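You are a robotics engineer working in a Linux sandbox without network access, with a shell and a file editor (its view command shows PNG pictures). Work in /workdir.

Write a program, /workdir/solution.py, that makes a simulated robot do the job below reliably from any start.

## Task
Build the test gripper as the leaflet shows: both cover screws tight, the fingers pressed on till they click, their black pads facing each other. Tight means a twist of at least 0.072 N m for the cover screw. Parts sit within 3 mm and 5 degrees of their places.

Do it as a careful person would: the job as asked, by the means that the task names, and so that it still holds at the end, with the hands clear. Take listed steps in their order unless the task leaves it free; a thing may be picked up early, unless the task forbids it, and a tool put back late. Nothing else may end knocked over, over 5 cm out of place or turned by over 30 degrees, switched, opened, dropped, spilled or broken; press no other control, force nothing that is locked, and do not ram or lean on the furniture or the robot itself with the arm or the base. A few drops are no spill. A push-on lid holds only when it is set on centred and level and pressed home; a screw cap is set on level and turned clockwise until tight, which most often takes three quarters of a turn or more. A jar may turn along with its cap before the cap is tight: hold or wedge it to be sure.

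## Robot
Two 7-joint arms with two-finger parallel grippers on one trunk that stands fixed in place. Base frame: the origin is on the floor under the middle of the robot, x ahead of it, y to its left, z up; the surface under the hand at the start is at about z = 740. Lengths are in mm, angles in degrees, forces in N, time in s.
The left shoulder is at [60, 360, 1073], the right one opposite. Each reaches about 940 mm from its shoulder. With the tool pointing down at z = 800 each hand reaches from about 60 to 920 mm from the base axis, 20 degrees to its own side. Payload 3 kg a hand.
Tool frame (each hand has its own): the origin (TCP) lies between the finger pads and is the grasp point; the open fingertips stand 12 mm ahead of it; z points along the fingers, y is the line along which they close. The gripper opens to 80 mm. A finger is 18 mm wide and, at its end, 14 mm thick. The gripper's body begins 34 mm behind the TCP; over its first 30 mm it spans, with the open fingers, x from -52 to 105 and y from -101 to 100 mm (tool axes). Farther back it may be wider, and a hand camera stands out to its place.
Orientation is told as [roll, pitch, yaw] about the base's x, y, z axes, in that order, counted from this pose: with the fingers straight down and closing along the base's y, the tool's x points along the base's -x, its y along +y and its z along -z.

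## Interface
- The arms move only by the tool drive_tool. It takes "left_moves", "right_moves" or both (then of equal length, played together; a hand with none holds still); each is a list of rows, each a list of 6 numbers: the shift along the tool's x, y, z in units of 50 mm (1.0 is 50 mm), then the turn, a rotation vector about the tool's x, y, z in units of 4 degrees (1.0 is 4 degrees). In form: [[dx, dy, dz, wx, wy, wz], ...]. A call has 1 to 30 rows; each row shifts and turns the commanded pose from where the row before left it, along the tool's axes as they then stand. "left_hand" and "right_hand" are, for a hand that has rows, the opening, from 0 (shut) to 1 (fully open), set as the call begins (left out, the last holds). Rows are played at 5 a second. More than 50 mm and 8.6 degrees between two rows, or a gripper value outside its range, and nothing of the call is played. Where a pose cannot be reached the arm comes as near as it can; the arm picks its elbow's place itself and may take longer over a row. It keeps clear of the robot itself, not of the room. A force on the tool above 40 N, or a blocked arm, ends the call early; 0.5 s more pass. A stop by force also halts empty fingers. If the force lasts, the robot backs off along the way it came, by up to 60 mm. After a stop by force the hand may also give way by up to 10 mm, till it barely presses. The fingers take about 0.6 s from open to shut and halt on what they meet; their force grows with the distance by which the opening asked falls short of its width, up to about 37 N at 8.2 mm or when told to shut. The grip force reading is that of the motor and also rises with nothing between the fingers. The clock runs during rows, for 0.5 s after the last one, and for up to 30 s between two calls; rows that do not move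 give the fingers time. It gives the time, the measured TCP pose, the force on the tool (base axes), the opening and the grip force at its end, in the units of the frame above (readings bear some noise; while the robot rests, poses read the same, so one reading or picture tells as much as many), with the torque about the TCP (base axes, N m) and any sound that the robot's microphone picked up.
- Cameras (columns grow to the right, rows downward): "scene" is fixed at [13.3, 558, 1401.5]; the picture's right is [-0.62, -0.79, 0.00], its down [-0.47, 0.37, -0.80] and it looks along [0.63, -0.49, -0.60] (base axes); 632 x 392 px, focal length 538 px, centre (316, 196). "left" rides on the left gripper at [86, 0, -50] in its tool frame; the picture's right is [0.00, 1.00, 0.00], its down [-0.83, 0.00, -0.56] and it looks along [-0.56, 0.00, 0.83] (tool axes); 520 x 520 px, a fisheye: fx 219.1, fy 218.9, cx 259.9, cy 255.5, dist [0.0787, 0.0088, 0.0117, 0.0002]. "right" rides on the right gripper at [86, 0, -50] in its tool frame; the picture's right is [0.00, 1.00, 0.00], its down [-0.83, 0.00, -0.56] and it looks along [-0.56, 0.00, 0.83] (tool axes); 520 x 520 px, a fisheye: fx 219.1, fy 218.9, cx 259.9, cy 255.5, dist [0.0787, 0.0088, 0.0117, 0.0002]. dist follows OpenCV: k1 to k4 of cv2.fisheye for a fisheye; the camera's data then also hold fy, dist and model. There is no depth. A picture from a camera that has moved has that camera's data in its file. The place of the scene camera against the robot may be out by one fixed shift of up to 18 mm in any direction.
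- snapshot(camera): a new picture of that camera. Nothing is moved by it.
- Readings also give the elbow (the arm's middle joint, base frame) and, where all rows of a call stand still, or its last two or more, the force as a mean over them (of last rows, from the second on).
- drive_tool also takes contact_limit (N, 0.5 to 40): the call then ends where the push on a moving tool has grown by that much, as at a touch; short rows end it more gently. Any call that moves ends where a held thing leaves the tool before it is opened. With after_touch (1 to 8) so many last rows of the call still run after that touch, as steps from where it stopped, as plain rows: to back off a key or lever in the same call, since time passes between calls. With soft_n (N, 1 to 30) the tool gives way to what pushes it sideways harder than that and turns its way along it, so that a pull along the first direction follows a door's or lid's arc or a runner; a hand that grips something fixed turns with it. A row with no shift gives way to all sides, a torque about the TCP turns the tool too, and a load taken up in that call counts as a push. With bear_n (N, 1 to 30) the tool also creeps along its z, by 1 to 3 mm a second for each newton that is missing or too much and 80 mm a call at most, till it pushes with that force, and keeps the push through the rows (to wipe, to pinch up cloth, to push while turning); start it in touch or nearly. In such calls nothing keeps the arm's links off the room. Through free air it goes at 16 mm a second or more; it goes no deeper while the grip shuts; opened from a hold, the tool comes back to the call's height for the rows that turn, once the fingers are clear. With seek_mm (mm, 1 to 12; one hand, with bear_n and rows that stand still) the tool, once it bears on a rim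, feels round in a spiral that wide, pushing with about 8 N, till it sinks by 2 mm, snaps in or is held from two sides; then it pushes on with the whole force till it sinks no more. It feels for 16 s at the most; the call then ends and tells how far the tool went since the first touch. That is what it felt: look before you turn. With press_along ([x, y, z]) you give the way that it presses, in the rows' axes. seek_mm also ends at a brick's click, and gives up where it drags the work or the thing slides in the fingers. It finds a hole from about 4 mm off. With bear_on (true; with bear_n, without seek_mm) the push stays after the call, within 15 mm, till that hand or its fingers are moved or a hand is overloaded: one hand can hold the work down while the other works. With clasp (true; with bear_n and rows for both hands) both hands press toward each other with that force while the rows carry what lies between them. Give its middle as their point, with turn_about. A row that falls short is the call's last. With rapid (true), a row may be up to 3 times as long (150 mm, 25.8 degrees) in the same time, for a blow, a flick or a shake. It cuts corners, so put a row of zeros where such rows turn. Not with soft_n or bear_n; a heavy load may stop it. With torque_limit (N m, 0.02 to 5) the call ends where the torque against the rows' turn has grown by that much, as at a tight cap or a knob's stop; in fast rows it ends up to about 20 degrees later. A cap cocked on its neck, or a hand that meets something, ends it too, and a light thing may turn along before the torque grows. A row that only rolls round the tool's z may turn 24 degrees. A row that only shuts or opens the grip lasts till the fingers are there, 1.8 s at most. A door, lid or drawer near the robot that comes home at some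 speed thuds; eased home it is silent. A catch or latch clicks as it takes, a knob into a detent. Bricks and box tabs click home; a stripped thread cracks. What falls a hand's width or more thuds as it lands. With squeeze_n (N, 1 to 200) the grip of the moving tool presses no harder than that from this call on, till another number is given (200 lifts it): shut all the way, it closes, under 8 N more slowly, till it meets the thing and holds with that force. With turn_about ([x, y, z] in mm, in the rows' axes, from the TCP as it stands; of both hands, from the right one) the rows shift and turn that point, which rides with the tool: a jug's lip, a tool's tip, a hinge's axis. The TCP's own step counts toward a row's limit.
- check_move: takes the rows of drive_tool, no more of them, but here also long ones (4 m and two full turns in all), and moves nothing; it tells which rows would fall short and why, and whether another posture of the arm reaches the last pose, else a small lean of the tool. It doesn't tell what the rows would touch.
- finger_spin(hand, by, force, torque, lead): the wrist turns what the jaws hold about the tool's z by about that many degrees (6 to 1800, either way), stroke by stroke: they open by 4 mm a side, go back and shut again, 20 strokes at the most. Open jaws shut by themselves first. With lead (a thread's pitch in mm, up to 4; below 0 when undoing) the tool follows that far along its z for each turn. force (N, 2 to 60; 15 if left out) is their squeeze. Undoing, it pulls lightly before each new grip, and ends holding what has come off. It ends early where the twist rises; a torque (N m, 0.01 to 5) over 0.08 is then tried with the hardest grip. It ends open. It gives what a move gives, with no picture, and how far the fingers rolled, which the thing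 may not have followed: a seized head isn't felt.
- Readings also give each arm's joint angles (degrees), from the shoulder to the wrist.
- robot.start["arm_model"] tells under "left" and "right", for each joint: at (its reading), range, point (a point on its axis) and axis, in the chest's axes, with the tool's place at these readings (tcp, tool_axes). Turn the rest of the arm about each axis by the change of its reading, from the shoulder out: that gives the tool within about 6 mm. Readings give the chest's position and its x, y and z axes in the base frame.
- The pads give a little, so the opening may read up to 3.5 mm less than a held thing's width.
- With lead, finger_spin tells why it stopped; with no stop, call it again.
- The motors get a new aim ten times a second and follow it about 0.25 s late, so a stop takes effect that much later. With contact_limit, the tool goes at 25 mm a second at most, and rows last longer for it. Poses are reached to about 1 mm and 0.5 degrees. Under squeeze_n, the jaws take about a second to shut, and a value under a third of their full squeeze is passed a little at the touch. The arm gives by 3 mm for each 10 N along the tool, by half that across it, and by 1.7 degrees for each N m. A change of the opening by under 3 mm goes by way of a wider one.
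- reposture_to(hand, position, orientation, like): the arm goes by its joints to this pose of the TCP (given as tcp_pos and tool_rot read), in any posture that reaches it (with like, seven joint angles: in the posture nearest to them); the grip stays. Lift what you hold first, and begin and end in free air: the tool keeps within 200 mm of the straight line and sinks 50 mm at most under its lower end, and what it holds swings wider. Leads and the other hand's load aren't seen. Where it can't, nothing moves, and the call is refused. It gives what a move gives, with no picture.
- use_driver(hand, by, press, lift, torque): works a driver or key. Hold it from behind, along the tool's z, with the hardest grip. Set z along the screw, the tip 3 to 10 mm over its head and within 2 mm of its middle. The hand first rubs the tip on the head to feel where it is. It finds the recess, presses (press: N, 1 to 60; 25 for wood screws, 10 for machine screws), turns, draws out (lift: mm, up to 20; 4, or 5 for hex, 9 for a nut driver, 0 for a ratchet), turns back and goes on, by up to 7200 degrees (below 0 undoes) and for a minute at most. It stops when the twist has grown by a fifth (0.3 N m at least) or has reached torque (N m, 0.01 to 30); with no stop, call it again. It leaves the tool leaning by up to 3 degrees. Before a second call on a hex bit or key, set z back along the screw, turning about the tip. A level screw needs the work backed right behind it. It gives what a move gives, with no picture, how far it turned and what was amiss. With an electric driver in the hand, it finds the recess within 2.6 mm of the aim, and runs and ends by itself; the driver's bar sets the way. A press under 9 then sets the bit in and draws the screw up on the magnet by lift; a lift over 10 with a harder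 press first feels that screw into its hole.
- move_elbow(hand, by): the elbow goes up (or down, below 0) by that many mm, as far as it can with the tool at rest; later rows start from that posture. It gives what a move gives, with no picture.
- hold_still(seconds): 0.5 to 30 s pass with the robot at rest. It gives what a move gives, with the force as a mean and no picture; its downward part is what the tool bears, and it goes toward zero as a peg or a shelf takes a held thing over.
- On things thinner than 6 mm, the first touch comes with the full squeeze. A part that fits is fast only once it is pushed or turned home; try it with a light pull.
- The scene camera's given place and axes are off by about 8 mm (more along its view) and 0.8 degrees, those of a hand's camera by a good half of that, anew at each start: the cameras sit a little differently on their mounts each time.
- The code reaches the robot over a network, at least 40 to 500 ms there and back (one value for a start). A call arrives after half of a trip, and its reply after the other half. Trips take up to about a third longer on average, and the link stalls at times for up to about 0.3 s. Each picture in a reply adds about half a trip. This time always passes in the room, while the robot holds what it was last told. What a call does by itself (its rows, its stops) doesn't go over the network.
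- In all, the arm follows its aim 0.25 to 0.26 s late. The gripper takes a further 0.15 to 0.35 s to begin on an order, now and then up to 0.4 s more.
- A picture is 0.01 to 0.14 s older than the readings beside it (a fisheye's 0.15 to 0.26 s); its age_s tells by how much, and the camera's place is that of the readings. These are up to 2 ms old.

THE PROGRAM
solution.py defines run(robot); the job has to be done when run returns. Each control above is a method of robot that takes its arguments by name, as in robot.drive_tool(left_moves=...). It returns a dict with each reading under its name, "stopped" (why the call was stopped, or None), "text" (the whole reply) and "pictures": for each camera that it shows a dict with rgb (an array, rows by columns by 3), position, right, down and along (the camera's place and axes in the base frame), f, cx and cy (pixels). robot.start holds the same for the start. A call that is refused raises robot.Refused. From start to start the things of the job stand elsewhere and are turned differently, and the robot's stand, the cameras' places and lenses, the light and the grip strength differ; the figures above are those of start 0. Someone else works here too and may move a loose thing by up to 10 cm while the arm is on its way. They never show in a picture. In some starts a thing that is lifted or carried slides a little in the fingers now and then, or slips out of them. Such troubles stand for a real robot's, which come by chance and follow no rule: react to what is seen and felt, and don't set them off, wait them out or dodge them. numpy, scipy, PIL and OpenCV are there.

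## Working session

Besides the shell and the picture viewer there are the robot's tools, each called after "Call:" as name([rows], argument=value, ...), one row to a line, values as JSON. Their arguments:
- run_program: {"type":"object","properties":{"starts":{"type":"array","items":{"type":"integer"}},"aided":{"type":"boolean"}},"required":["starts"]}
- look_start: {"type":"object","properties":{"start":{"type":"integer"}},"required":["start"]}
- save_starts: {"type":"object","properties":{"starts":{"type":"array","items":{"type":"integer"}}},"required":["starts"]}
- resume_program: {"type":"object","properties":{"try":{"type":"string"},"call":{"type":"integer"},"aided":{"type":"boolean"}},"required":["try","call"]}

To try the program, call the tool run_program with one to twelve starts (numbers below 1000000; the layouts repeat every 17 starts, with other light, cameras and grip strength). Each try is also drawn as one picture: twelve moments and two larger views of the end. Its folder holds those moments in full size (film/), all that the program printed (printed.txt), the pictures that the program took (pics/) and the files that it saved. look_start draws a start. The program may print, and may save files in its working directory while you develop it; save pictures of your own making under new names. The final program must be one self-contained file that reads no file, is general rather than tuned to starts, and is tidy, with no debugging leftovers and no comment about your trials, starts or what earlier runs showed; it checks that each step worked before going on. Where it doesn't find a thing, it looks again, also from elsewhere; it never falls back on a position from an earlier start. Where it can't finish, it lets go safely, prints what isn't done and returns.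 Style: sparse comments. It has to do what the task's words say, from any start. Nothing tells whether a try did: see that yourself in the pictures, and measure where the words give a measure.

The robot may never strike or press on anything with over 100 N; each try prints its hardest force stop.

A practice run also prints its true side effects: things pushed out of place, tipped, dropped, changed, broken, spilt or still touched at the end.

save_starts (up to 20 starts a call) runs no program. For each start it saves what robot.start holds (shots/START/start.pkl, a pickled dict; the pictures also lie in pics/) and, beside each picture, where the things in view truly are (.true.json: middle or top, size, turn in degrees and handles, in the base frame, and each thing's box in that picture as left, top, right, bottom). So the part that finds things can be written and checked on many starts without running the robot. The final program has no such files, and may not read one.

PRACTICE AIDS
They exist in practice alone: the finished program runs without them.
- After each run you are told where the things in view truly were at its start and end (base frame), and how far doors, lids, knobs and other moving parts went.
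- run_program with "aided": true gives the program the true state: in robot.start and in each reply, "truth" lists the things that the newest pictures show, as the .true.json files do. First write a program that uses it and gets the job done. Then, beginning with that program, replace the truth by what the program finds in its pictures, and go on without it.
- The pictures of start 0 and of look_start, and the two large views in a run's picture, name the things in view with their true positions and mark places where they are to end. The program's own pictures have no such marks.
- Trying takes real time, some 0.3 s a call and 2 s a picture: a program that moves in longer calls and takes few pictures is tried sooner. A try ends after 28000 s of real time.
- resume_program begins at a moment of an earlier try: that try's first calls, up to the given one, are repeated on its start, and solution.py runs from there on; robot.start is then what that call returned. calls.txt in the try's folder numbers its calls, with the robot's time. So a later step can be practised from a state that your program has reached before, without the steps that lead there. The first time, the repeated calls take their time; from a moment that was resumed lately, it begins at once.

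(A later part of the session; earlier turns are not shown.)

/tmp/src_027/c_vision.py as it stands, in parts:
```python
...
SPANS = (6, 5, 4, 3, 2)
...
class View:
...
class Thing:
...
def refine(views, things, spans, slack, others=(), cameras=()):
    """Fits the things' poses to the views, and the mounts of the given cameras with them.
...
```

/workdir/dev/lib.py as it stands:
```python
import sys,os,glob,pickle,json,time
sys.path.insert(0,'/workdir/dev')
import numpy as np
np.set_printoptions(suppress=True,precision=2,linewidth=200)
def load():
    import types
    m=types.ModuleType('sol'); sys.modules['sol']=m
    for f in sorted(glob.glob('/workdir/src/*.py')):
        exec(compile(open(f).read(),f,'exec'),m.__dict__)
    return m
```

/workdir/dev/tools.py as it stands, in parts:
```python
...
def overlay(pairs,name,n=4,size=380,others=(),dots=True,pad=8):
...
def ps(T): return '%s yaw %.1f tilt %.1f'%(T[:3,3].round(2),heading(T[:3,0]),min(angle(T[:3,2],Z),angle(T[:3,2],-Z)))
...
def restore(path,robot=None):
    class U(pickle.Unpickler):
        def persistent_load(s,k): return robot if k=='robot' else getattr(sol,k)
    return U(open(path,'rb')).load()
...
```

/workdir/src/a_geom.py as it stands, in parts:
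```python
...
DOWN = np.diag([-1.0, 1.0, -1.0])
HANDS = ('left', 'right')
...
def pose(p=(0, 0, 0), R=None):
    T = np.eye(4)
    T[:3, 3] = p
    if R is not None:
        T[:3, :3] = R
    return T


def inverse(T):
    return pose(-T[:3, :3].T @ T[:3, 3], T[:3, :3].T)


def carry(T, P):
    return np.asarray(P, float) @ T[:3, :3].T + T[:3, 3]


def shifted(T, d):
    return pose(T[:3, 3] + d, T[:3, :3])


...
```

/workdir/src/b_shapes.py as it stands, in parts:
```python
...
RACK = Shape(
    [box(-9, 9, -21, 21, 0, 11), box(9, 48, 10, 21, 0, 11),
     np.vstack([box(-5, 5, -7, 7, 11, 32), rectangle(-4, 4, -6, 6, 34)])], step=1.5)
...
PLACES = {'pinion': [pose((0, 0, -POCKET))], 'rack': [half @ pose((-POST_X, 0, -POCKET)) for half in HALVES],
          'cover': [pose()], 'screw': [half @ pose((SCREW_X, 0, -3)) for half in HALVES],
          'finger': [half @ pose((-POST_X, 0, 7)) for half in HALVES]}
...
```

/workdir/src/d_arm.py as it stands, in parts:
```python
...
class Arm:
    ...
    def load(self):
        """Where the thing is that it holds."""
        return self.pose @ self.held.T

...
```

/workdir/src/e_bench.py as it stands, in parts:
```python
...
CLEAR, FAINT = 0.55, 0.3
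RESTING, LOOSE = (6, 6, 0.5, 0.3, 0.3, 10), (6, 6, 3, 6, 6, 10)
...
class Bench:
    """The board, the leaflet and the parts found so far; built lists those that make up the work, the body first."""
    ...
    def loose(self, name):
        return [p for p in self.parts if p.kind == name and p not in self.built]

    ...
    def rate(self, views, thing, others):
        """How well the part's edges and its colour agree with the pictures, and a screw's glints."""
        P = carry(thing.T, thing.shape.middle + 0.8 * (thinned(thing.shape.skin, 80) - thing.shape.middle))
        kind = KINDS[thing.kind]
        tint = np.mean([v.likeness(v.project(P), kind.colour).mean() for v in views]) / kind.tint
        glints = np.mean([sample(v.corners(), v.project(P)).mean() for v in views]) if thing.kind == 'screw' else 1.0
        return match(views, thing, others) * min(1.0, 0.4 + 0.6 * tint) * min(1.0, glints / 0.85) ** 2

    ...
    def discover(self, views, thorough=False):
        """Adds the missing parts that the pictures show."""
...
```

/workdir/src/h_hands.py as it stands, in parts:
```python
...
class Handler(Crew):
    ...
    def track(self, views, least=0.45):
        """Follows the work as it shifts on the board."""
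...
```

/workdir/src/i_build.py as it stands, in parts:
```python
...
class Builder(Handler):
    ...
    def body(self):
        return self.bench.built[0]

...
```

View /tmp/s.png

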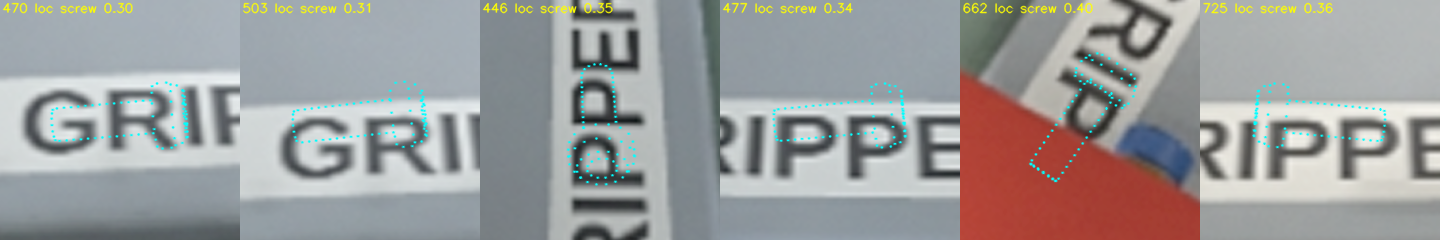

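```bash
cd /workdir/dev; export OMP_NUM_THREADS=1 OPENBLAS_NUM_THREADS=1; ls ../runs/033_start66/pics | sed -n '100,106p'; cat > replay.py <<'E'
from tools import *
def snaps(run):
    calls=[int(l.split()[0]) for l in open(run+'/calls.txt') if 'snapshot' in l]
    fs=sorted((f for f in glob.glob(run+'/pics/*.png') if not os.path.basename(f).startswith('000')),key=lambda f:int(os.path.basename(f).split('_')[0]))
    return list(zip(calls,fs))
def rebuild(run,step,a,z):
    run='/workdir/runs/'+run; b,k=restore(run+'/step%02d.pkl'%step); views=[]
    for c,f in snaps(run):
        if a<=c<=z:
            j=json.load(open(f[:-3]+'json')); j['rgb']=cv2.imread(f)[:,:,::-1].copy(); name=f[:-4].split('_')[-1]; cam=b.cameras[name]
            R=Rotation.from_matrix(np.stack([j[k] for k in('right','down','along')],1)).as_matrix()
            tools={h:pose((520,580*(1 if h=='left' else -1),1040),DOWN) for h in HANDS}; tools[name]=pose(j['position'],R)@inverse(cam.mount)
            views.append(View(j,cam,tools,dict(left=80,right=80)))
    return b,views
E
cat > /tmp/t.py <<'E'
from replay import *
run='/workdir/runs/033_start66'; s=snaps(run); print(len(s),len(glob.glob(run+'/pics/*.png')))
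b,views=rebuild('033_start66',3,222,231); bench=b.bench; print(len(views))
bench.parts.remove(min(bench.loose('rack'),key=lambda p:np.linalg.norm(p.middle-[734,125,767]))); bench.lost.add('rack'); b.track(views,FAINT)
f=Bench.locate
def loc(s,views,name,spot,reach,known=None):
    r=f(s,views,name,spot,reach,known); print(spot.round(),reach,'%.2f'%r[0],r[1] and ps(r[1].T)); return r
Bench.locate=loc
bench.discover(views,True)
t=Thing('rack',RACK,min((b.body.T@T for T in PLACES['rack']),key=lambda T:np.linalg.norm(carry(T,RACK.middle)-[711,-40,801]))); t.T=shifted(t.T,[711,-40,801]-t.middle); print(ps(inverse(b.body.T)@t.T)); refine(views,[t],SPANS,LOOSE,bench.scenery); print(bench.rate(views,t,bench.scenery),ps(inverse(b.body.T)@t.T))
overlay([(v,t) for v in views],'/tmp/s.png',3,300,pad=30)
E
PYTHONPATH=.:$PYTHONPATH python /tmp/t.py
```

```text
277_left.png
280_left.json
280_left.png
283_left.json
283_left.png
299_left.json
299_left.png
101 104
3
[561. 214. 771.] 30 0.51 [540.09 204.01 757.04] yaw -82.2 tilt 34.9
[-37.45  -0.7  -12.32] yaw -0.0 tilt 0.0
0.47161713821733164 [-37.11   0.53 -12.66] yaw -1.0 tilt 0.9
```

```bash
cd /workdir; wc -l src/*.py solution.py; cat src/e_bench.py
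```

```text
   192 src/a_geom.py
    94 src/b_shapes.py
   288 src/c_vision.py
   206 src/d_arm.py
   285 src/e_bench.py
   120 src/f_crew.py
   183 src/g_grips.py
   295 src/h_hands.py
   289 src/i_build.py
  1952 solution.py
  3904 total


# ---------------------------------------------------------------- what stands on the table

CLEAR, FAINT = 0.55, 0.3
RESTING, LOOSE = (6, 6, 0.5, 0.3, 0.3, 10), (6, 6, 3, 6, 6, 10)


def fit_large(views, kind, shape, places, yaws):
    """The best fit of a large flat-standing thing near any of the places."""
    offsets = grid(60, 60, 12).reshape(-1, 3)
    trials = [(pose(p, turn(Z, yaw)), offsets) for p in places for yaw in yaws]
    things = [Thing(kind, shape, T) for _, T in hunt(views, shape, trials, 5, 100)[:4]]
    for thing in things:
        refine(views, [thing], [10, 7, 5, 3], (30, 30, 3, 0.02, 0.02, 6))
    return max(things, key=lambda thing: match(views, thing))


def differ(kind, A, B):
    """Whether two poses of a part look different."""
    if np.linalg.norm(carry(A, kind.shape.middle) - carry(B, kind.shape.middle)) > 5:
        return True
    return min(apart(A @ pose(R=turn(Z, 360 * k / kind.spins)), B)[1] for k in range(kind.spins)) > 25


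def any_side(name):
    """Directions all round a part, less those that its symmetry repeats."""
    if name in TURNED:
        return [turn(Y, a) @ -Z for a in range(0, 91 if name == 'pinion' else 181, 13)]
    k = np.arange(200)
    z, a = (k + 0.5) / 100 - 1, k * np.pi * (3 - np.sqrt(5))
    sides = np.stack([np.sqrt(1 - z * z) * np.cos(a), np.sqrt(1 - z * z) * np.sin(a), z], 1)
    return sides[((sides[:, 0] > -0.1) | (KINDS[name].spins == 1)) & ((z < 0) | (name != 'cover'))]


class Relief:
    """The height of the ground round a spot with the parts on it, their edges drawn in a little."""
    STEP, INSET, SKY = 1.5, 1.2, 1e5

    def __init__(self, bench, parts, spot, half):
        cells = spot + grid(half, half, self.STEP)
        P = cells.reshape(-1, 3)
        P[:, 2] = bench.ground(P, -self.INSET)
        for part in parts:
            back = inverse(part.T)
            share = part.shape.crossing(carry(back, P), carry(back, spot + self.SKY * Z), -self.INSET)
            P[:, 2] += share * self.SKY + self.INSET * (share > 0)
        self.corner, self.height = P[0, :2], cells[..., 2]

    def __call__(self, P):
        index = np.clip(np.rint((P[..., :2] - self.corner) / self.STEP).astype(int), 0, len(self.height) - 1)
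        return self.height[index[..., 0], index[..., 1]]


class Bench:
    """The board, the leaflet and the parts found so far; built lists those that make up the work, the body first."""

    def __init__(self, views):
        from_hands = [v for v in views if v.camera.name in HANDS]
        for view in from_hands:
            aim_by_jaws(view)
        places = grid(130, 130, 130).reshape(-1, 3) + (600, -60, 750)
        self.board = fit_large(from_hands, 'board', BOARD, places, range(-108, -71, 3))
        places = carry(self.board.T, grid(130, 0, 130).reshape(-1, 3) + (0, 265, -BOARD_THICK))
        self.leaflet = fit_large(views, 'leaflet', LEAFLET, places, heading(self.board.T[:3, 0]) + np.arange(-16, 17, 4))
        self.parts, self.built, self.ruled_out, self.lost = [], [], [], set()

    @property
    def level(self):
        return self.board.T[2, 3]

    @property
    def scenery(self):
        return self.parts + [self.board]

    def loose(self, name):
        return [p for p in self.parts if p.kind == name and p not in self.built]

    def without(self, parts):
        other = copy.copy(self)
        other.parts = [p for p in self.parts if p not in parts]
        return other

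    def move_work(self, T):
        """Takes the work to stand, level, with its body at T."""
        body, *rest = self.built
        T = pose((*T[:2, 3], self.level + BODY_HEIGHT), turn(Z, heading(T[:3, 0])))
        for part in rest:
            part.T = T @ inverse(body.T) @ part.T
        body.T = T

    def ground(self, P, margin=0.0):
        """The height of the table, the board or its fittings under the points."""
        height = np.full(P.shape[:-1], self.level - BOARD_THICK)
        Q = carry(inverse(self.board.T), P)[..., :2]
        for solid in BOARD_BOXES:
            height[((Q > solid[0, :2] - margin) & (Q < solid[-1, :2] + margin)).all(-1)] = solid[-1, 2] + self.level
        return height

    def brink(self, P):
        """The price of working over the points, from where a dropped thing could roll off the table."""
        return (np.maximum((-120, 40) - carry(inverse(self.board.T), P)[..., :2], 0) ** 2).sum(-1) / 3600

    def off_leaflet(self, T, pieces):
        back = inverse(self.leaflet.T) @ T
        return min(LEAFLET_STAND.distance(carry(back @ p.T, p.shape.skin)).min() for p in pieces)

    def off_ground(self, T, pieces):
        points = [carry(T @ p.T, p.shape.skin) for p in pieces]
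        return min((P[:, 2] - self.ground(P, 2.0)).min() for P in points)

    def off_parts(self, T, pieces, parts, enough=40.0):
        """The least distance from the pieces, which ride with a tool at T, to the parts."""
        least = enough
        for piece, part in itertools.product(pieces, parts):
            there = inverse(T @ piece.T) @ part.T
            if piece.shape.distance(carry(there, part.shape.middle)) < part.shape.radius + least:
                least = min(least, piece.shape.distance(carry(there, part.shape.skin)).min())
        return least

    def has_room(self, thing, parts):
        return (self.off_parts(pose(), [thing], parts) > -2
                and all(differ(KINDS[p.kind], p.T, thing.T) for p in parts if p.kind == thing.kind))

    def in_sight(self, eye, thing):
        """The share of the thing that no other part hides."""
        P = carry(thing.T, thinned(thing.shape.skin, 40))
        hidden = np.zeros(len(P), bool)
        for other in self.scenery:
            if other is not thing:
                back = inverse(other.T)
                hidden |= other.shape.hides(carry(back, P), carry(back, eye), other.fringe)
        return 1 - hidden.mean()

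    def tune(self, views):
        """Fits the board, the known parts and the cameras to the pictures, and takes each camera's grey."""
        cameras = list({v.camera.name: v.camera for v in views}.values())
        things = [self.board] + [p for p in self.parts if p.shape.radius > 60]
        slack = [(10, 10, 3, 0.01, 0.01, 2)] + [(3, 3, 2, 2, 2, 3)] * (len(things) - 1)
        refine(views, things, [6, 4, 3, 2], slack, self.parts, cameras)
        refine(views, [self.leaflet], [6, 4, 3], (10, 10, 3, 0.01, 0.01, 3))
        P = carry(self.board.T, grid(290, 140, 20).reshape(-1, 3))
        for camera in cameras:
            seen = [(v, v.project(P)) for v in views if v.camera is camera]
            camera.grey = np.median(np.vstack([sample(v.rgb, uv[v.inside(uv)]) for v, uv in seen]), 0) + 6.0

    def seeds(self, views, kind, known):
        """Spots that look like the kind from all sides and that nothing known accounts for, likeliest first."""
        step, size = 4.0, np.clip(kind.shape.radius / 3.5, 6, 25)
        cells = carry(self.board.T, grid(520, 300, step) + (80, 20, 0))
        P = cells.reshape(-1, 3)
        P[:, 2] = self.ground(P) + min(kind.shape.radius / 2.5, 25) + 5
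        total, weight = np.zeros(len(P)), np.zeros(len(P))
        for view in views:
            eye, uv = view.pose[:3, 3], view.project(P)
            near = np.flatnonzero(view.inside(uv, 6) & (np.linalg.norm(P - eye, axis=1) < 480))
            beyond, shown = P[near] + 60 * unit(P[near] - eye), np.ones(len(near), bool)
            for other in view.hands + self.parts + known:
                back = inverse(other.place(view))
                shown &= ~other.shape.hides(carry(back, beyond), carry(back, eye), 1.0 if other.hand else 4.0)
            near = near[shown]
            like = view.likeness(uv[near], kind.colour)
            if kind.colour == 'steel':
                like = like * sample(view.corners(), uv[near])
            closeness = (250 / np.linalg.norm(P[near] - eye, axis=1)) ** 2
            total[near] += closeness * np.sqrt(like)
            weight[near] += closeness
        agreed = ((total / (weight + 0.4)) ** 2).reshape(cells.shape[:2])
        heat = ndimage.gaussian_filter(agreed, size / step) - ndimage.gaussian_filter(agreed, 3 * size / step)
        peaks = np.flatnonzero((heat == ndimage.maximum_filter(heat, int(4 * size / step) + 2)) & (heat > 0.01))
        return P[peaks[np.argsort(-heat.flat[peaks])]]

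    def tilts(self, kind, spot, reach):
        """Level, and near a step in the ground also tipped down that step."""
        around = ring(kind.shape.radius * 0.8 + reach / 2, 0)
        downhill = -(around * self.ground(spot + around)[:, None]).sum(0)
        drops = (0.5, 1.1) if np.linalg.norm(downhill) > 1 else ()
        slopes = [np.degrees(np.arctan(drop * BOARD_THICK / kind.shape.radius)) for drop in drops]
        return [None] + [turn(unit(np.cross(Z, downhill)), slope) for slope in slopes]

    def trials(self, kind, spot, reach, relief, rests, tilt=None):
        """The ways in which a part could lie on those sides near the spot: level, or tilted and propped up."""
        shape = kind.shape
        offsets = grid(reach, reach, np.clip(min(shape.radius, 2 * reach) / 10, 1.2, 4)).reshape(-1, 3)
        tried = offsets[:1 if np.ptp(relief.height) == 0 else None]
        support = np.vstack([thinned(shape.corners, 32), thinned(shape.skin, 100)])
        for rest in rests:
            for yaw in np.arange(0, 360 / kind.spins if abs(rest[2]) == 1 else 360, np.clip(400 / shape.radius, 4, 15)):
                R = (np.eye(3) if tilt is None else tilt) @ turn(Z, yaw) @ swing(unit(np.array(rest)), -Z)
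                T = pose(spot - R @ kind.mark, R)
                feet, middle = carry(T, support), carry(T, shape.middle)
                lifts = relief(feet + tried[:, None]) - feet[:, 2]
                lift = lifts.max(1)
                if tilt is None:
                    bearing = lifts > lift[:, None] - 1
                    overhang = np.linalg.norm(bearing @ (feet - middle)[:, :2], axis=1) / bearing.sum(1)
                    lift = np.where(overhang < 0.4 * shape.radius, lift, relief(middle + tried) - feet[:, 2].min())
                yield T, offsets + lift[:, None] * Z

    def in_place(self, name, spot):
        """The ways in which a part could sit in one of its places near the spot, or a screw lean there."""
        places = [body.T @ T for body in self.built[:1] for T in PLACES.get(name, ())]
        leans = [np.eye(3)] + [turn(axis, 16) for axis in ring(1, 0, n=8) if name == 'screw']
        offsets = grid(12 if name in SLIDING else 1.5, 1.5, 1.5).reshape(-1, 1, 3) + np.arange(-4.5, 5, 1.5)[:, None] * Z
        return [(T @ pose(R=R), offsets.reshape(-1, 3) @ T[:3, :3].T) for T in places for R in leans
                if np.linalg.norm((carry(T, KINDS[name].mark) - spot)[:2]) < 30]

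    def rate(self, views, thing, others):
        """How well the part's edges and its colour agree with the pictures, and a screw's glints."""
        P = carry(thing.T, thing.shape.middle + 0.8 * (thinned(thing.shape.skin, 80) - thing.shape.middle))
        kind = KINDS[thing.kind]
        tint = np.mean([v.likeness(v.project(P), kind.colour).mean() for v in views]) / kind.tint
        glints = np.mean([sample(v.corners(), v.project(P)).mean() for v in views]) if thing.kind == 'screw' else 1.0
        return match(views, thing, others) * min(1.0, 0.4 + 0.6 * tint) * min(1.0, glints / 0.85) ** 2

    def guesses(self, name, spot, reach, relief, known):
        """Groups of trials, likeliest first: each with its slack, its doubt, and the rating that makes it needless."""
        kind = KINDS[name]
        yield self.in_place(name, spot), LOOSE, 0.0, 1.0
        for unusual, rests in enumerate((kind.rests[:1], kind.rests[1:])):
            for tilt in self.tilts(kind, spot, reach):
                slack, doubt = (RESTING, 0.0) if tilt is None else (LOOSE, 0.04)
                yield self.trials(kind, spot, reach, relief, rests, tilt), slack, doubt + 0.02 * unusual, CLEAR if unusual else 1.0
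        if name in self.lost:
            yield [(known.T, grid(4, 4, 2).reshape(-1, 3))] if known else [], LOOSE, 0.07, 1.0
            yield self.trials(kind, spot, reach, relief, any_side(name), np.eye(3)), LOOSE, 0.07, 1.35 * kind.sure

    def locate(self, views, name, spot, reach, known=None):
        """The part that best explains what the pictures show near the spot, and how well it does."""
        kind = KINDS[name]
        parts = [p for p in self.parts if p is not known]
        others, relief = parts + [self.board], Relief(self, parts, spot, reach + 1.6 * kind.shape.radius)
        best = (0.0, None)
        for k, (trials, slack, doubt, enough) in enumerate(self.guesses(name, spot, reach, relief, known)):
            if best[0] > enough:
                continue
            tried, solid, tumbled = [], [p for p in parts if k or p.kind == name], doubt > 0.06
            for _, T in hunt(views, kind.shape, trials, 2):
                if len(tried) == (7 if name == 'screw' or tumbled else 3):
                    break
                if all(differ(kind, T, other) for other in tried):
                    tried.append(T)
                    thing = Thing(name, kind.shape, T)
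                    for _ in range(3 if tumbled else 1):
                        refine(views, [thing], SPANS, slack, others)
                    if name in TURNED and abs(thing.T[2, 2]) < 0.99:
                        thing.T = thing.T @ pose(R=turn(Z, heading(thing.T[2])))
                    rating = self.rate(views, thing, others) - doubt
                    if rating > best[0] and self.has_room(thing, solid):
                        best = (rating, thing)
        return best

    def discover(self, views, thorough=False):
        """Adds the missing parts that the pictures show."""
        known = [self.leaflet] + [Thing('board', shape, self.board.T) for shape in (FITTED, LABEL) if not thorough]
        for name, kind in KINDS.items():
            missing = kind.count - sum(p.kind == name for p in self.parts)
            spots = [(spot, kind.reach, 0.0) for spot in (self.seeds(views, kind, known) if missing else ())
                     if all(p.kind != name or np.linalg.norm((p.middle - spot)[:2]) > 10 for p in self.ruled_out)]
            spots = spots[:4 * missing]
            if missing and thorough and self.built and name in self.lost:
                spots += [(carry(self.built[0].T, (x, 0, 0)), 36, 0.05) for x in (0, -50, 50)]
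            found = []
            for spot, reach, doubt in spots:
                clear = [thing for rating, thing in found if rating > CLEAR - 0.1]
                if len(clear) < missing and all(np.linalg.norm(carry(t.T, kind.mark) - spot) > reach for t in clear):
                    rating, thing = self.locate(self.best_views(views, spot), name, spot, reach)
                    found.append((rating - doubt, thing))
            for rating, thing in sorted(found, key=lambda item: -item[0]):
                if missing and rating > min(FAINT, kind.sure) and self.has_room(thing, set(self.parts) - set(self.built)):
                    self.parts.append(thing)
                    missing -= 1
            if name == 'screwdriver' and not self.built:
                self.tune(views)

    def best_views(self, views, spot):
        def handicap(view):
            eye = view.pose[:3, 3]
            P = spot + ring(8, 4, n=6)
            hidden = ~view.inside(view.project(P), 12)
            for other in view.hands + self.scenery:
                back = inverse(other.place(view))
                hidden |= other.shape.hides(carry(back, P), carry(back, eye))
            return np.linalg.norm(eye - spot) + 400 * hidden.mean()
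        return sorted(views, key=handicap)[:3]
```

```bash
cd /workdir; cat src/h_hands.py
```

```text
# ---------------------------------------------------------------- finding, picking up and setting down

FLAT, IN_HAND = (4, 4, 0.05, 0.05, 0.05, 4), (1, 0.1, 2.5, 1, 4, 1)

# The tilts from which a part that is let go comes to stand, and their prices.
TIPS = {'finger': [(9, 4)], 'pinion': [(32, 4)], 'rack': [(12, 4), (40, 9)]}


class Handler(Crew):
    def __init__(self, robot):
        super().__init__(robot)
        self.astray, self.driver_home, self.stations = [], None, {}

    @property
    def scenery(self):
        return self.bench.scenery + [arm.held for arm in self.arms.values() if arm.held]

    def take_stock(self):
        views = self.survey(*SURVEYS[0])
        self.bench.tune(views)
        self.bench.discover(views)

    def find(self, name):
        """The loose part of the kind that lies nearest to the work, measured from close by."""
        bench = self.bench
        centre = bench.built[0].middle if bench.built else bench.board.middle
        surveys, searched = iter(SURVEYS[1:] + SURVEYS[:1]), not bench.built
        for _ in range(16):
            if self.astray:
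                self.look_round(*self.astray.pop())
            elif bench.loose(name):
                part = min(bench.loose(name), key=lambda p: np.linalg.norm(p.middle - centre))
                if self.examine(part):
                    return part
            elif not searched and name in bench.lost:
                self.astray, searched = [(name, centre)], True
            elif plan := next(surveys, None):
                bench.discover(self.survey(*plan), thorough=True)
                bench.lost |= set() if bench.loose(name) else {name}
        raise Missing(f'the {name} cannot be found')

    def examine(self, part):
        bench, kind = self.bench, KINDS[part.kind]
        count, distance = (3, 120.0) if part.kind == 'screw' else (2, 160.0 + 0.4 * kind.shape.radius)
        views = self.watch(self.nearer(part.middle), part, count + (part.kind in bench.lost), distance)
        rating, seen = bench.locate(views, part.kind, carry(part.T, kind.mark), 10, part)
        if rating > kind.sure:
            part.T = seen.T
            return True
        bench.parts.remove(part)
        bench.ruled_out.append(part)
        bench.discover(views)
        return False

    def look_round(self, name, spot):
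        """Looks for a part that has got away, and at what it may have hit."""
        bench = self.bench
        spot = np.r_[spot[:2], Relief(bench, bench.built, spot, 3)(spot) + 5]
        bench.ruled_out = []
        bench.lost.add(name)
        views = self.watch(self.nearer(spot), Thing(name, PINION, pose(spot)), 3, 210.0)
        bench.parts = [p for p in bench.parts if p in bench.built or np.linalg.norm(p.middle - spot) > 110
                       or match(views, p, bench.scenery) > 0.7 * KINDS[p.kind].sure]
        if bench.built and bench.off_parts(pose(spot), [Thing(name, PINION, pose())], bench.built) < 35:
            self.track(views, FAINT)
        bench.discover(views, thorough=True)

    def track(self, views, least=0.45):
        """Follows the work as it shifts on the board."""
        built = self.bench.built
        anchor = next((p for p in built if p.kind == 'cover'), built[0])
        seen = Thing(anchor.kind, anchor.shape, anchor.T)
        trials = [(anchor.T @ pose(R=turn(Z, yaw)), grid(15, 15, 1.5).reshape(-1, 3)) for yaw in range(-12, 13, 2)]
        if follow(views, seen, FLAT, [p for p in self.scenery if p is not anchor], trials) < least:
            raise Mislaid('the work is not where it was')
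        self.bench.move_work(seen.T @ inverse(anchor.T) @ built[0].T)

    def find_work(self):
        bench, built, parts = self.bench, self.bench.built, self.bench.parts
        body = built[0]
        views = self.watch(self.nearer(body.middle), body, 3, 270.0)
        bench.built, bench.parts = [], [p for p in parts if p not in built]
        rating, seen = bench.locate(views, 'body', body.middle, 120)
        bench.built, bench.parts = built, parts
        if rating > FAINT:
            bench.move_work(min(twins('body', seen.T), key=lambda T: apart(T, body.T)[1]))

    def pick(self, part, plan):
        arm, grip = self.take_turn(plan.arm.name), plan.grip
        self.travel(arm, part.T @ grip.T @ pose((0, 0, -32)), plan.opening)
        views, seen = self.look(arm.name), Thing(part.kind, part.shape, part.T)
        others = [p for p in self.scenery if p is not part]
        refine(views, [seen], SPANS, (3, 3, 0.05, 0.2, 0.2, 3), others)
        shift = apart(seen.T @ grip.T, part.T @ grip.T)[0]
        if shift > 3 or match(views, seen, others) < 0.5 * KINDS[part.kind].sure:
            raise Trouble(f'the {part.kind} is not where it was')
        T = part.T @ grip.T
        if not arm.move(T @ pose((0, 0, -3)), step=5.0, contact_limit=8):
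            raise Trouble(f'something is in the way of taking the {part.kind}')
        arm.settle(T @ pose((0, 0, -3)))
        arm.move(T, step=1.5)
        arm.settle(T, within=0.4, tries=2)
        if part.kind == 'screwdriver' and self.driver_home is None:
            self.driver_home = part.T
        self.grasp(arm, part.kind, part.T, grip)
        self.bench.parts.remove(part)
        arm.shift(20 * Z, step=5.0)
        return arm

    def grasp(self, arm, name, T, grip):
        """Shuts the hand, which stands at the grip, on the part at T."""
        off = (inverse(arm.pose) @ T @ grip.T)[:3, 3]
        arm.wait(3, gap=0)
        if not max(grip.width - 4, EMPTY) < arm.gap < grip.width + 2.5:
            raise Trouble(f'the {name} is not between the fingers as it should be')
        arm.held = Thing(name, KINDS[name].shape, pose(off * (1, 0, 1)) @ inverse(grip.T), arm.name)
        arm.taken_from = T

    def check_driver(self, arm, views):
        """Sees how the screwdriver sits in the fingers now."""
        arm.check_grip()
        others, down = [p for p in self.scenery if p is not arm.held], -arm.pose[2, :3]
        fits = []
        for slide, pitch in itertools.product((0, 6, 13), (0, -4, 4, -9, 9)):
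            seen = Thing('screwdriver', DRIVER, pose(slide * down, turn(Y, pitch)) @ arm.held.T, arm.name)
            refine(views, [seen], SPANS[1:], IN_HAND, others)
            fits.append((match(views, seen, others) - 0.03 * bool(slide or pitch), seen.T))
        arm.held.T = max(fits, key=lambda fit: fit[0])[1]

    def station(self, arm, name, grip):
        """Where the arm can hold a part upright by a grip from the side, for the other hand to take it from above."""
        key = (arm.name, name, grip.T.tobytes(), tuple(self.bench.built[0].middle // 20))
        if key not in self.stations:
            self.stations[key] = self.best_station(arm, name, grip)
        return self.stations[key]

    def best_station(self, arm, name, grip):
        bench, side = self.bench, np.sign(arm.model.shoulder[1])
        spots = carry(bench.board.T, grid(200, 120, 40).reshape(-1, 3) + (235 - grip.T[2, 3]) * Z)
        poses = [pose(spot, turn(Z, 90 * side - heading(-grip.T[:3, 2]))) for spot in spots]
        over_work = np.maximum(150 - np.linalg.norm((spots - bench.built[0].middle)[:, :2], axis=1), 0)
        prices = bench.brink(spots) + (over_work / 50) ** 2 + np.maximum(-side * spots[:, 1], 0) / 100
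        hands = [(arm, grip.T), (self.other(arm), TOP_GRIPS[name][0].T)]
        for (hand, T), back in itertools.product(hands, (0, -75)):
            prices += hand.strain([station @ T @ pose((0, 0, back)) for station in poses])
        clear = (poses[k] for k in np.argsort(prices)
                 if all(bench.off_leaflet(poses[k] @ T, hand_parts(None, 80)) > 30 for _, T in hands))
        return next(clear, poses[np.argmin(prices)])

    def turn_up(self, part, bench=None):
        """A plan for picking up a part that lies flat, so that it can be handed over; None if there is none."""
        plans = [choose(bench or self.bench, [arm], part, [(0.0, self.station(arm, part.kind, grip))], 95, [grip])
                 for arm in self.arms.values() for grip in SIDE_GRIPS.get(part.kind, ())
                 if (arm.name == 'right' or part.kind != 'screwdriver') and leaning((part.T @ grip.T)[2, 2]) < 55]
        return min(filter(None, plans), key=lambda plan: plan.price, default=None)

    def hand_over(self, giver, station, grips):
        name, taker = giver.held.kind, self.other(giver)
        giving = [Thing(p.kind, p.shape, giver.bringing(station) @ p.T) for p in hand_parts(None, giver.gap)]
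        grip = min(grips, key=lambda g: taker.strain([station @ g.T])[0]
                   - self.bench.off_parts(station @ g.T, hand_parts(None, g.width + 18), giving, 10))
        self.park(taker)
        self.travel(giver, giver.bringing(station))
        giver.check_grip()
        self.travel(taker, station @ grip.T @ pose((0, 0, -75)), 80)
        for _ in range(2 * (name == 'screwdriver')):
            giver.settle(giver.bringing(station))
            self.check_driver(giver, self.look(*HANDS))
        T = giver.load
        if name == 'screwdriver':
            T = pose(T[:3, 3], swing(Z, T[:3, 2]) @ station[:3, :3])
        if not taker.move(T @ grip.T, step=8.0, degrees=2.0, gap=grip.width + 18, contact_limit=8):
            self.withdraw(taker, grip.width + 18, 75.0)
            raise Trouble(f'the hands met on the way to the {name}')
        taker.settle(T @ grip.T)
        self.grasp(taker, name, T, grip)
        giver.held, taker.taken_from = None, None
        self.withdraw(giver, giver.gap + 24, 75.0)
        self.park(giver)
        return taker

    def pass_driver(self, giver):
        """The right hand holds the screwdriver from the side, the left one from behind."""
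        station = self.station(self.arms['right'], 'screwdriver', SIDE_GRIPS['screwdriver'][0])
        return self.hand_over(giver, station, (TOP_GRIPS if giver.name == 'right' else SIDE_GRIPS)['screwdriver'])

    def let_go(self, arm, T):
        arm.check_grip()
        part = Thing(arm.held.kind, arm.held.shape, T)
        self.bench.parts.append(part)
        arm.held = None
        self.withdraw(arm, min(arm.gap + 10, 80))
        return part

    def withdraw(self, arm, gap, distance=35.0):
        arm.wait(2, gap=gap)
        arm.move(arm.aim @ pose((0, 0, -distance)), step=10.0)

    def set_down(self, arm, goal):
        self.travel(arm, arm.bringing(shifted(goal, 25 * Z)))
        if arm.move(arm.bringing(shifted(goal, 5 * Z)), step=5.0, contact_limit=9):
            arm.move(arm.bringing(shifted(goal, -0.7 * Z)), step=1.5, contact_limit=6)
        return self.let_go(arm, goal)

    def bring(self, part, goals):
        """Carries the part to one of the goals; gives None if it cannot be taken."""
        if plan := choose(self.bench, self.arms.values(), part, goals, 85):
            return self.set_down(self.pick(part, plan), plan.goal)
        return None

    def slide(self, part, goal):
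        """Draws a part of the work, or the whole of it by its body, to the goal."""
        plan = choose(self.bench, self.arms.values(), part, [(0.0, part.T)], 50 if part.kind == 'body' else 15)
        if plan is None:
            raise Trouble(f'there is no way to take hold of the {part.kind}')
        arm, T = self.take_turn(plan.arm.name), part.T @ plan.grip.T
        self.travel(arm, T @ pose((0, 0, -35)), plan.opening)
        if not arm.move(T, step=4.0, contact_limit=8):
            raise Trouble(f'something is in the way of taking the {part.kind}')
        arm.settle(T)
        arm.wait(3, gap=0)
        if part.kind == 'body':
            arm.shift(5 * Z, step=2.5)
            arm.move(shifted(goal @ plan.grip.T, 5 * Z), step=5.0, contact_limit=12)
            arm.shift((T[2, 3] - arm.aim[2, 3]) * Z, step=2.5)
            self.bench.move_work(arm.pose @ inverse(plan.grip.T))
        else:
            arm.move(goal @ plan.grip.T, step=1.0, contact_limit=6)
            arm.settle(goal @ plan.grip.T, tries=2)
            part.T = goal
        self.withdraw(arm, plan.opening)

    def free_spots(self, part, attitudes):
        shape, spots = part.shape, functools.partial(clearings, self.bench, self.arms.values(), part)
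        turned = [(extra, turn(Z, yaw) @ R) for extra, R in attitudes for yaw in range(45, 360, 45)]
        round_spots = spots(ring(shape.radius + 10, 0, n=8), 5) if shape.radius < 60 else []
        return [(price + extra, standing(shape, spot, R)) for extra, R in turned
                for price, spot in round_spots or spots((shape.corners - shape.middle) @ R.T)]

    def rearrange(self, part):
        """Sets the part on a free spot: so that it comes to stand, or else so that it can be turned up."""
        attitudes = [(price, turn(axis, s * tip)) for tip, price in TIPS.get(part.kind, ()) for axis in (X, Y) for s in (-1, 1)]
        attitudes += [(0.0, np.eye(3))] * bool(attitudes)
        if part.kind == 'pinion':
            attitudes += [(price, R @ turn(Y, 180)) for price, R in attitudes]
        if part.kind == 'rack' and part.T[2, 2] < -0.7:
            attitudes += [(16.0, swing(unit(np.array(rest)), -Z)) for rest in KINDS['rack'].rests[1:-1]]
        bench = self.bench.without([part])
        as_it_lies = [(price + (10 if self.turn_up(Thing(part.kind, part.shape, T), bench) else 35), T)
                      for price, T in self.free_spots(part, [(0.0, part.T[:3, :3])])]
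        if not self.bring(part, self.free_spots(part, attitudes) + as_it_lies):
            self.make_room(part)

    def make_room(self, part):
        """Moves away what hems the part in."""
        bench, arms = self.bench, self.arms.values()
        room, plans = {}, {}
        for group in [bench.built] + [[p] for p in bench.parts if p is not part and p not in bench.built]:
            gap = bench.off_parts(pose(), [part], group, 200)
            if group and gap < 40 + 2 * (group[0].middle[2] - bench.level):
                plans[group[0]] = choose(bench.without(group), arms, part, [(0.0, part.T)], 55)
                room[group[0]] = gap + 200 * (plans[group[0]] is None)
        for other in sorted(room, key=room.get):
            if other in bench.built:
                if (goal := way_off(bench, arms, part, plans[other])) is not None:
                    return self.slide(other, goal)
            elif self.examine(other) and self.bring(other, self.free_spots(other, [(0.0, other.T[:3, :3])])):
                return None
        raise Trouble(f'there is no way to take hold of the {part.kind}')

    def put_back(self, arm):
        if arm.held.kind == 'screwdriver' and arm.name == 'left':
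            arm = self.pass_driver(arm)
        goal = self.driver_home if arm.held.kind == 'screwdriver' else arm.taken_from
        if goal is None:
            goal = destination(self.bench, arm, self.free_spots(arm.held, [(0.0, np.eye(3))]))
        if goal is None:
            raise Trouble(f'there is no room to set the {arm.held.kind} down')
        self.set_down(arm, goal)
        return arm

    def recover(self):
        """Empties the hands and parks them."""
        for arm in sorted(self.arms.values(), key=lambda a: bool(a.held)):
            arm.aim = arm.pose
            if not arm.held:
                self.withdraw(arm, min(arm.gap + 10, 80), 20.0)
            elif arm.gap < EMPTY:
                self.astray.append((arm.held.kind, carry(arm.load, arm.held.shape.middle)))
                arm.held = None
            else:
                self.park(self.put_back(arm))
            self.park(arm)
```

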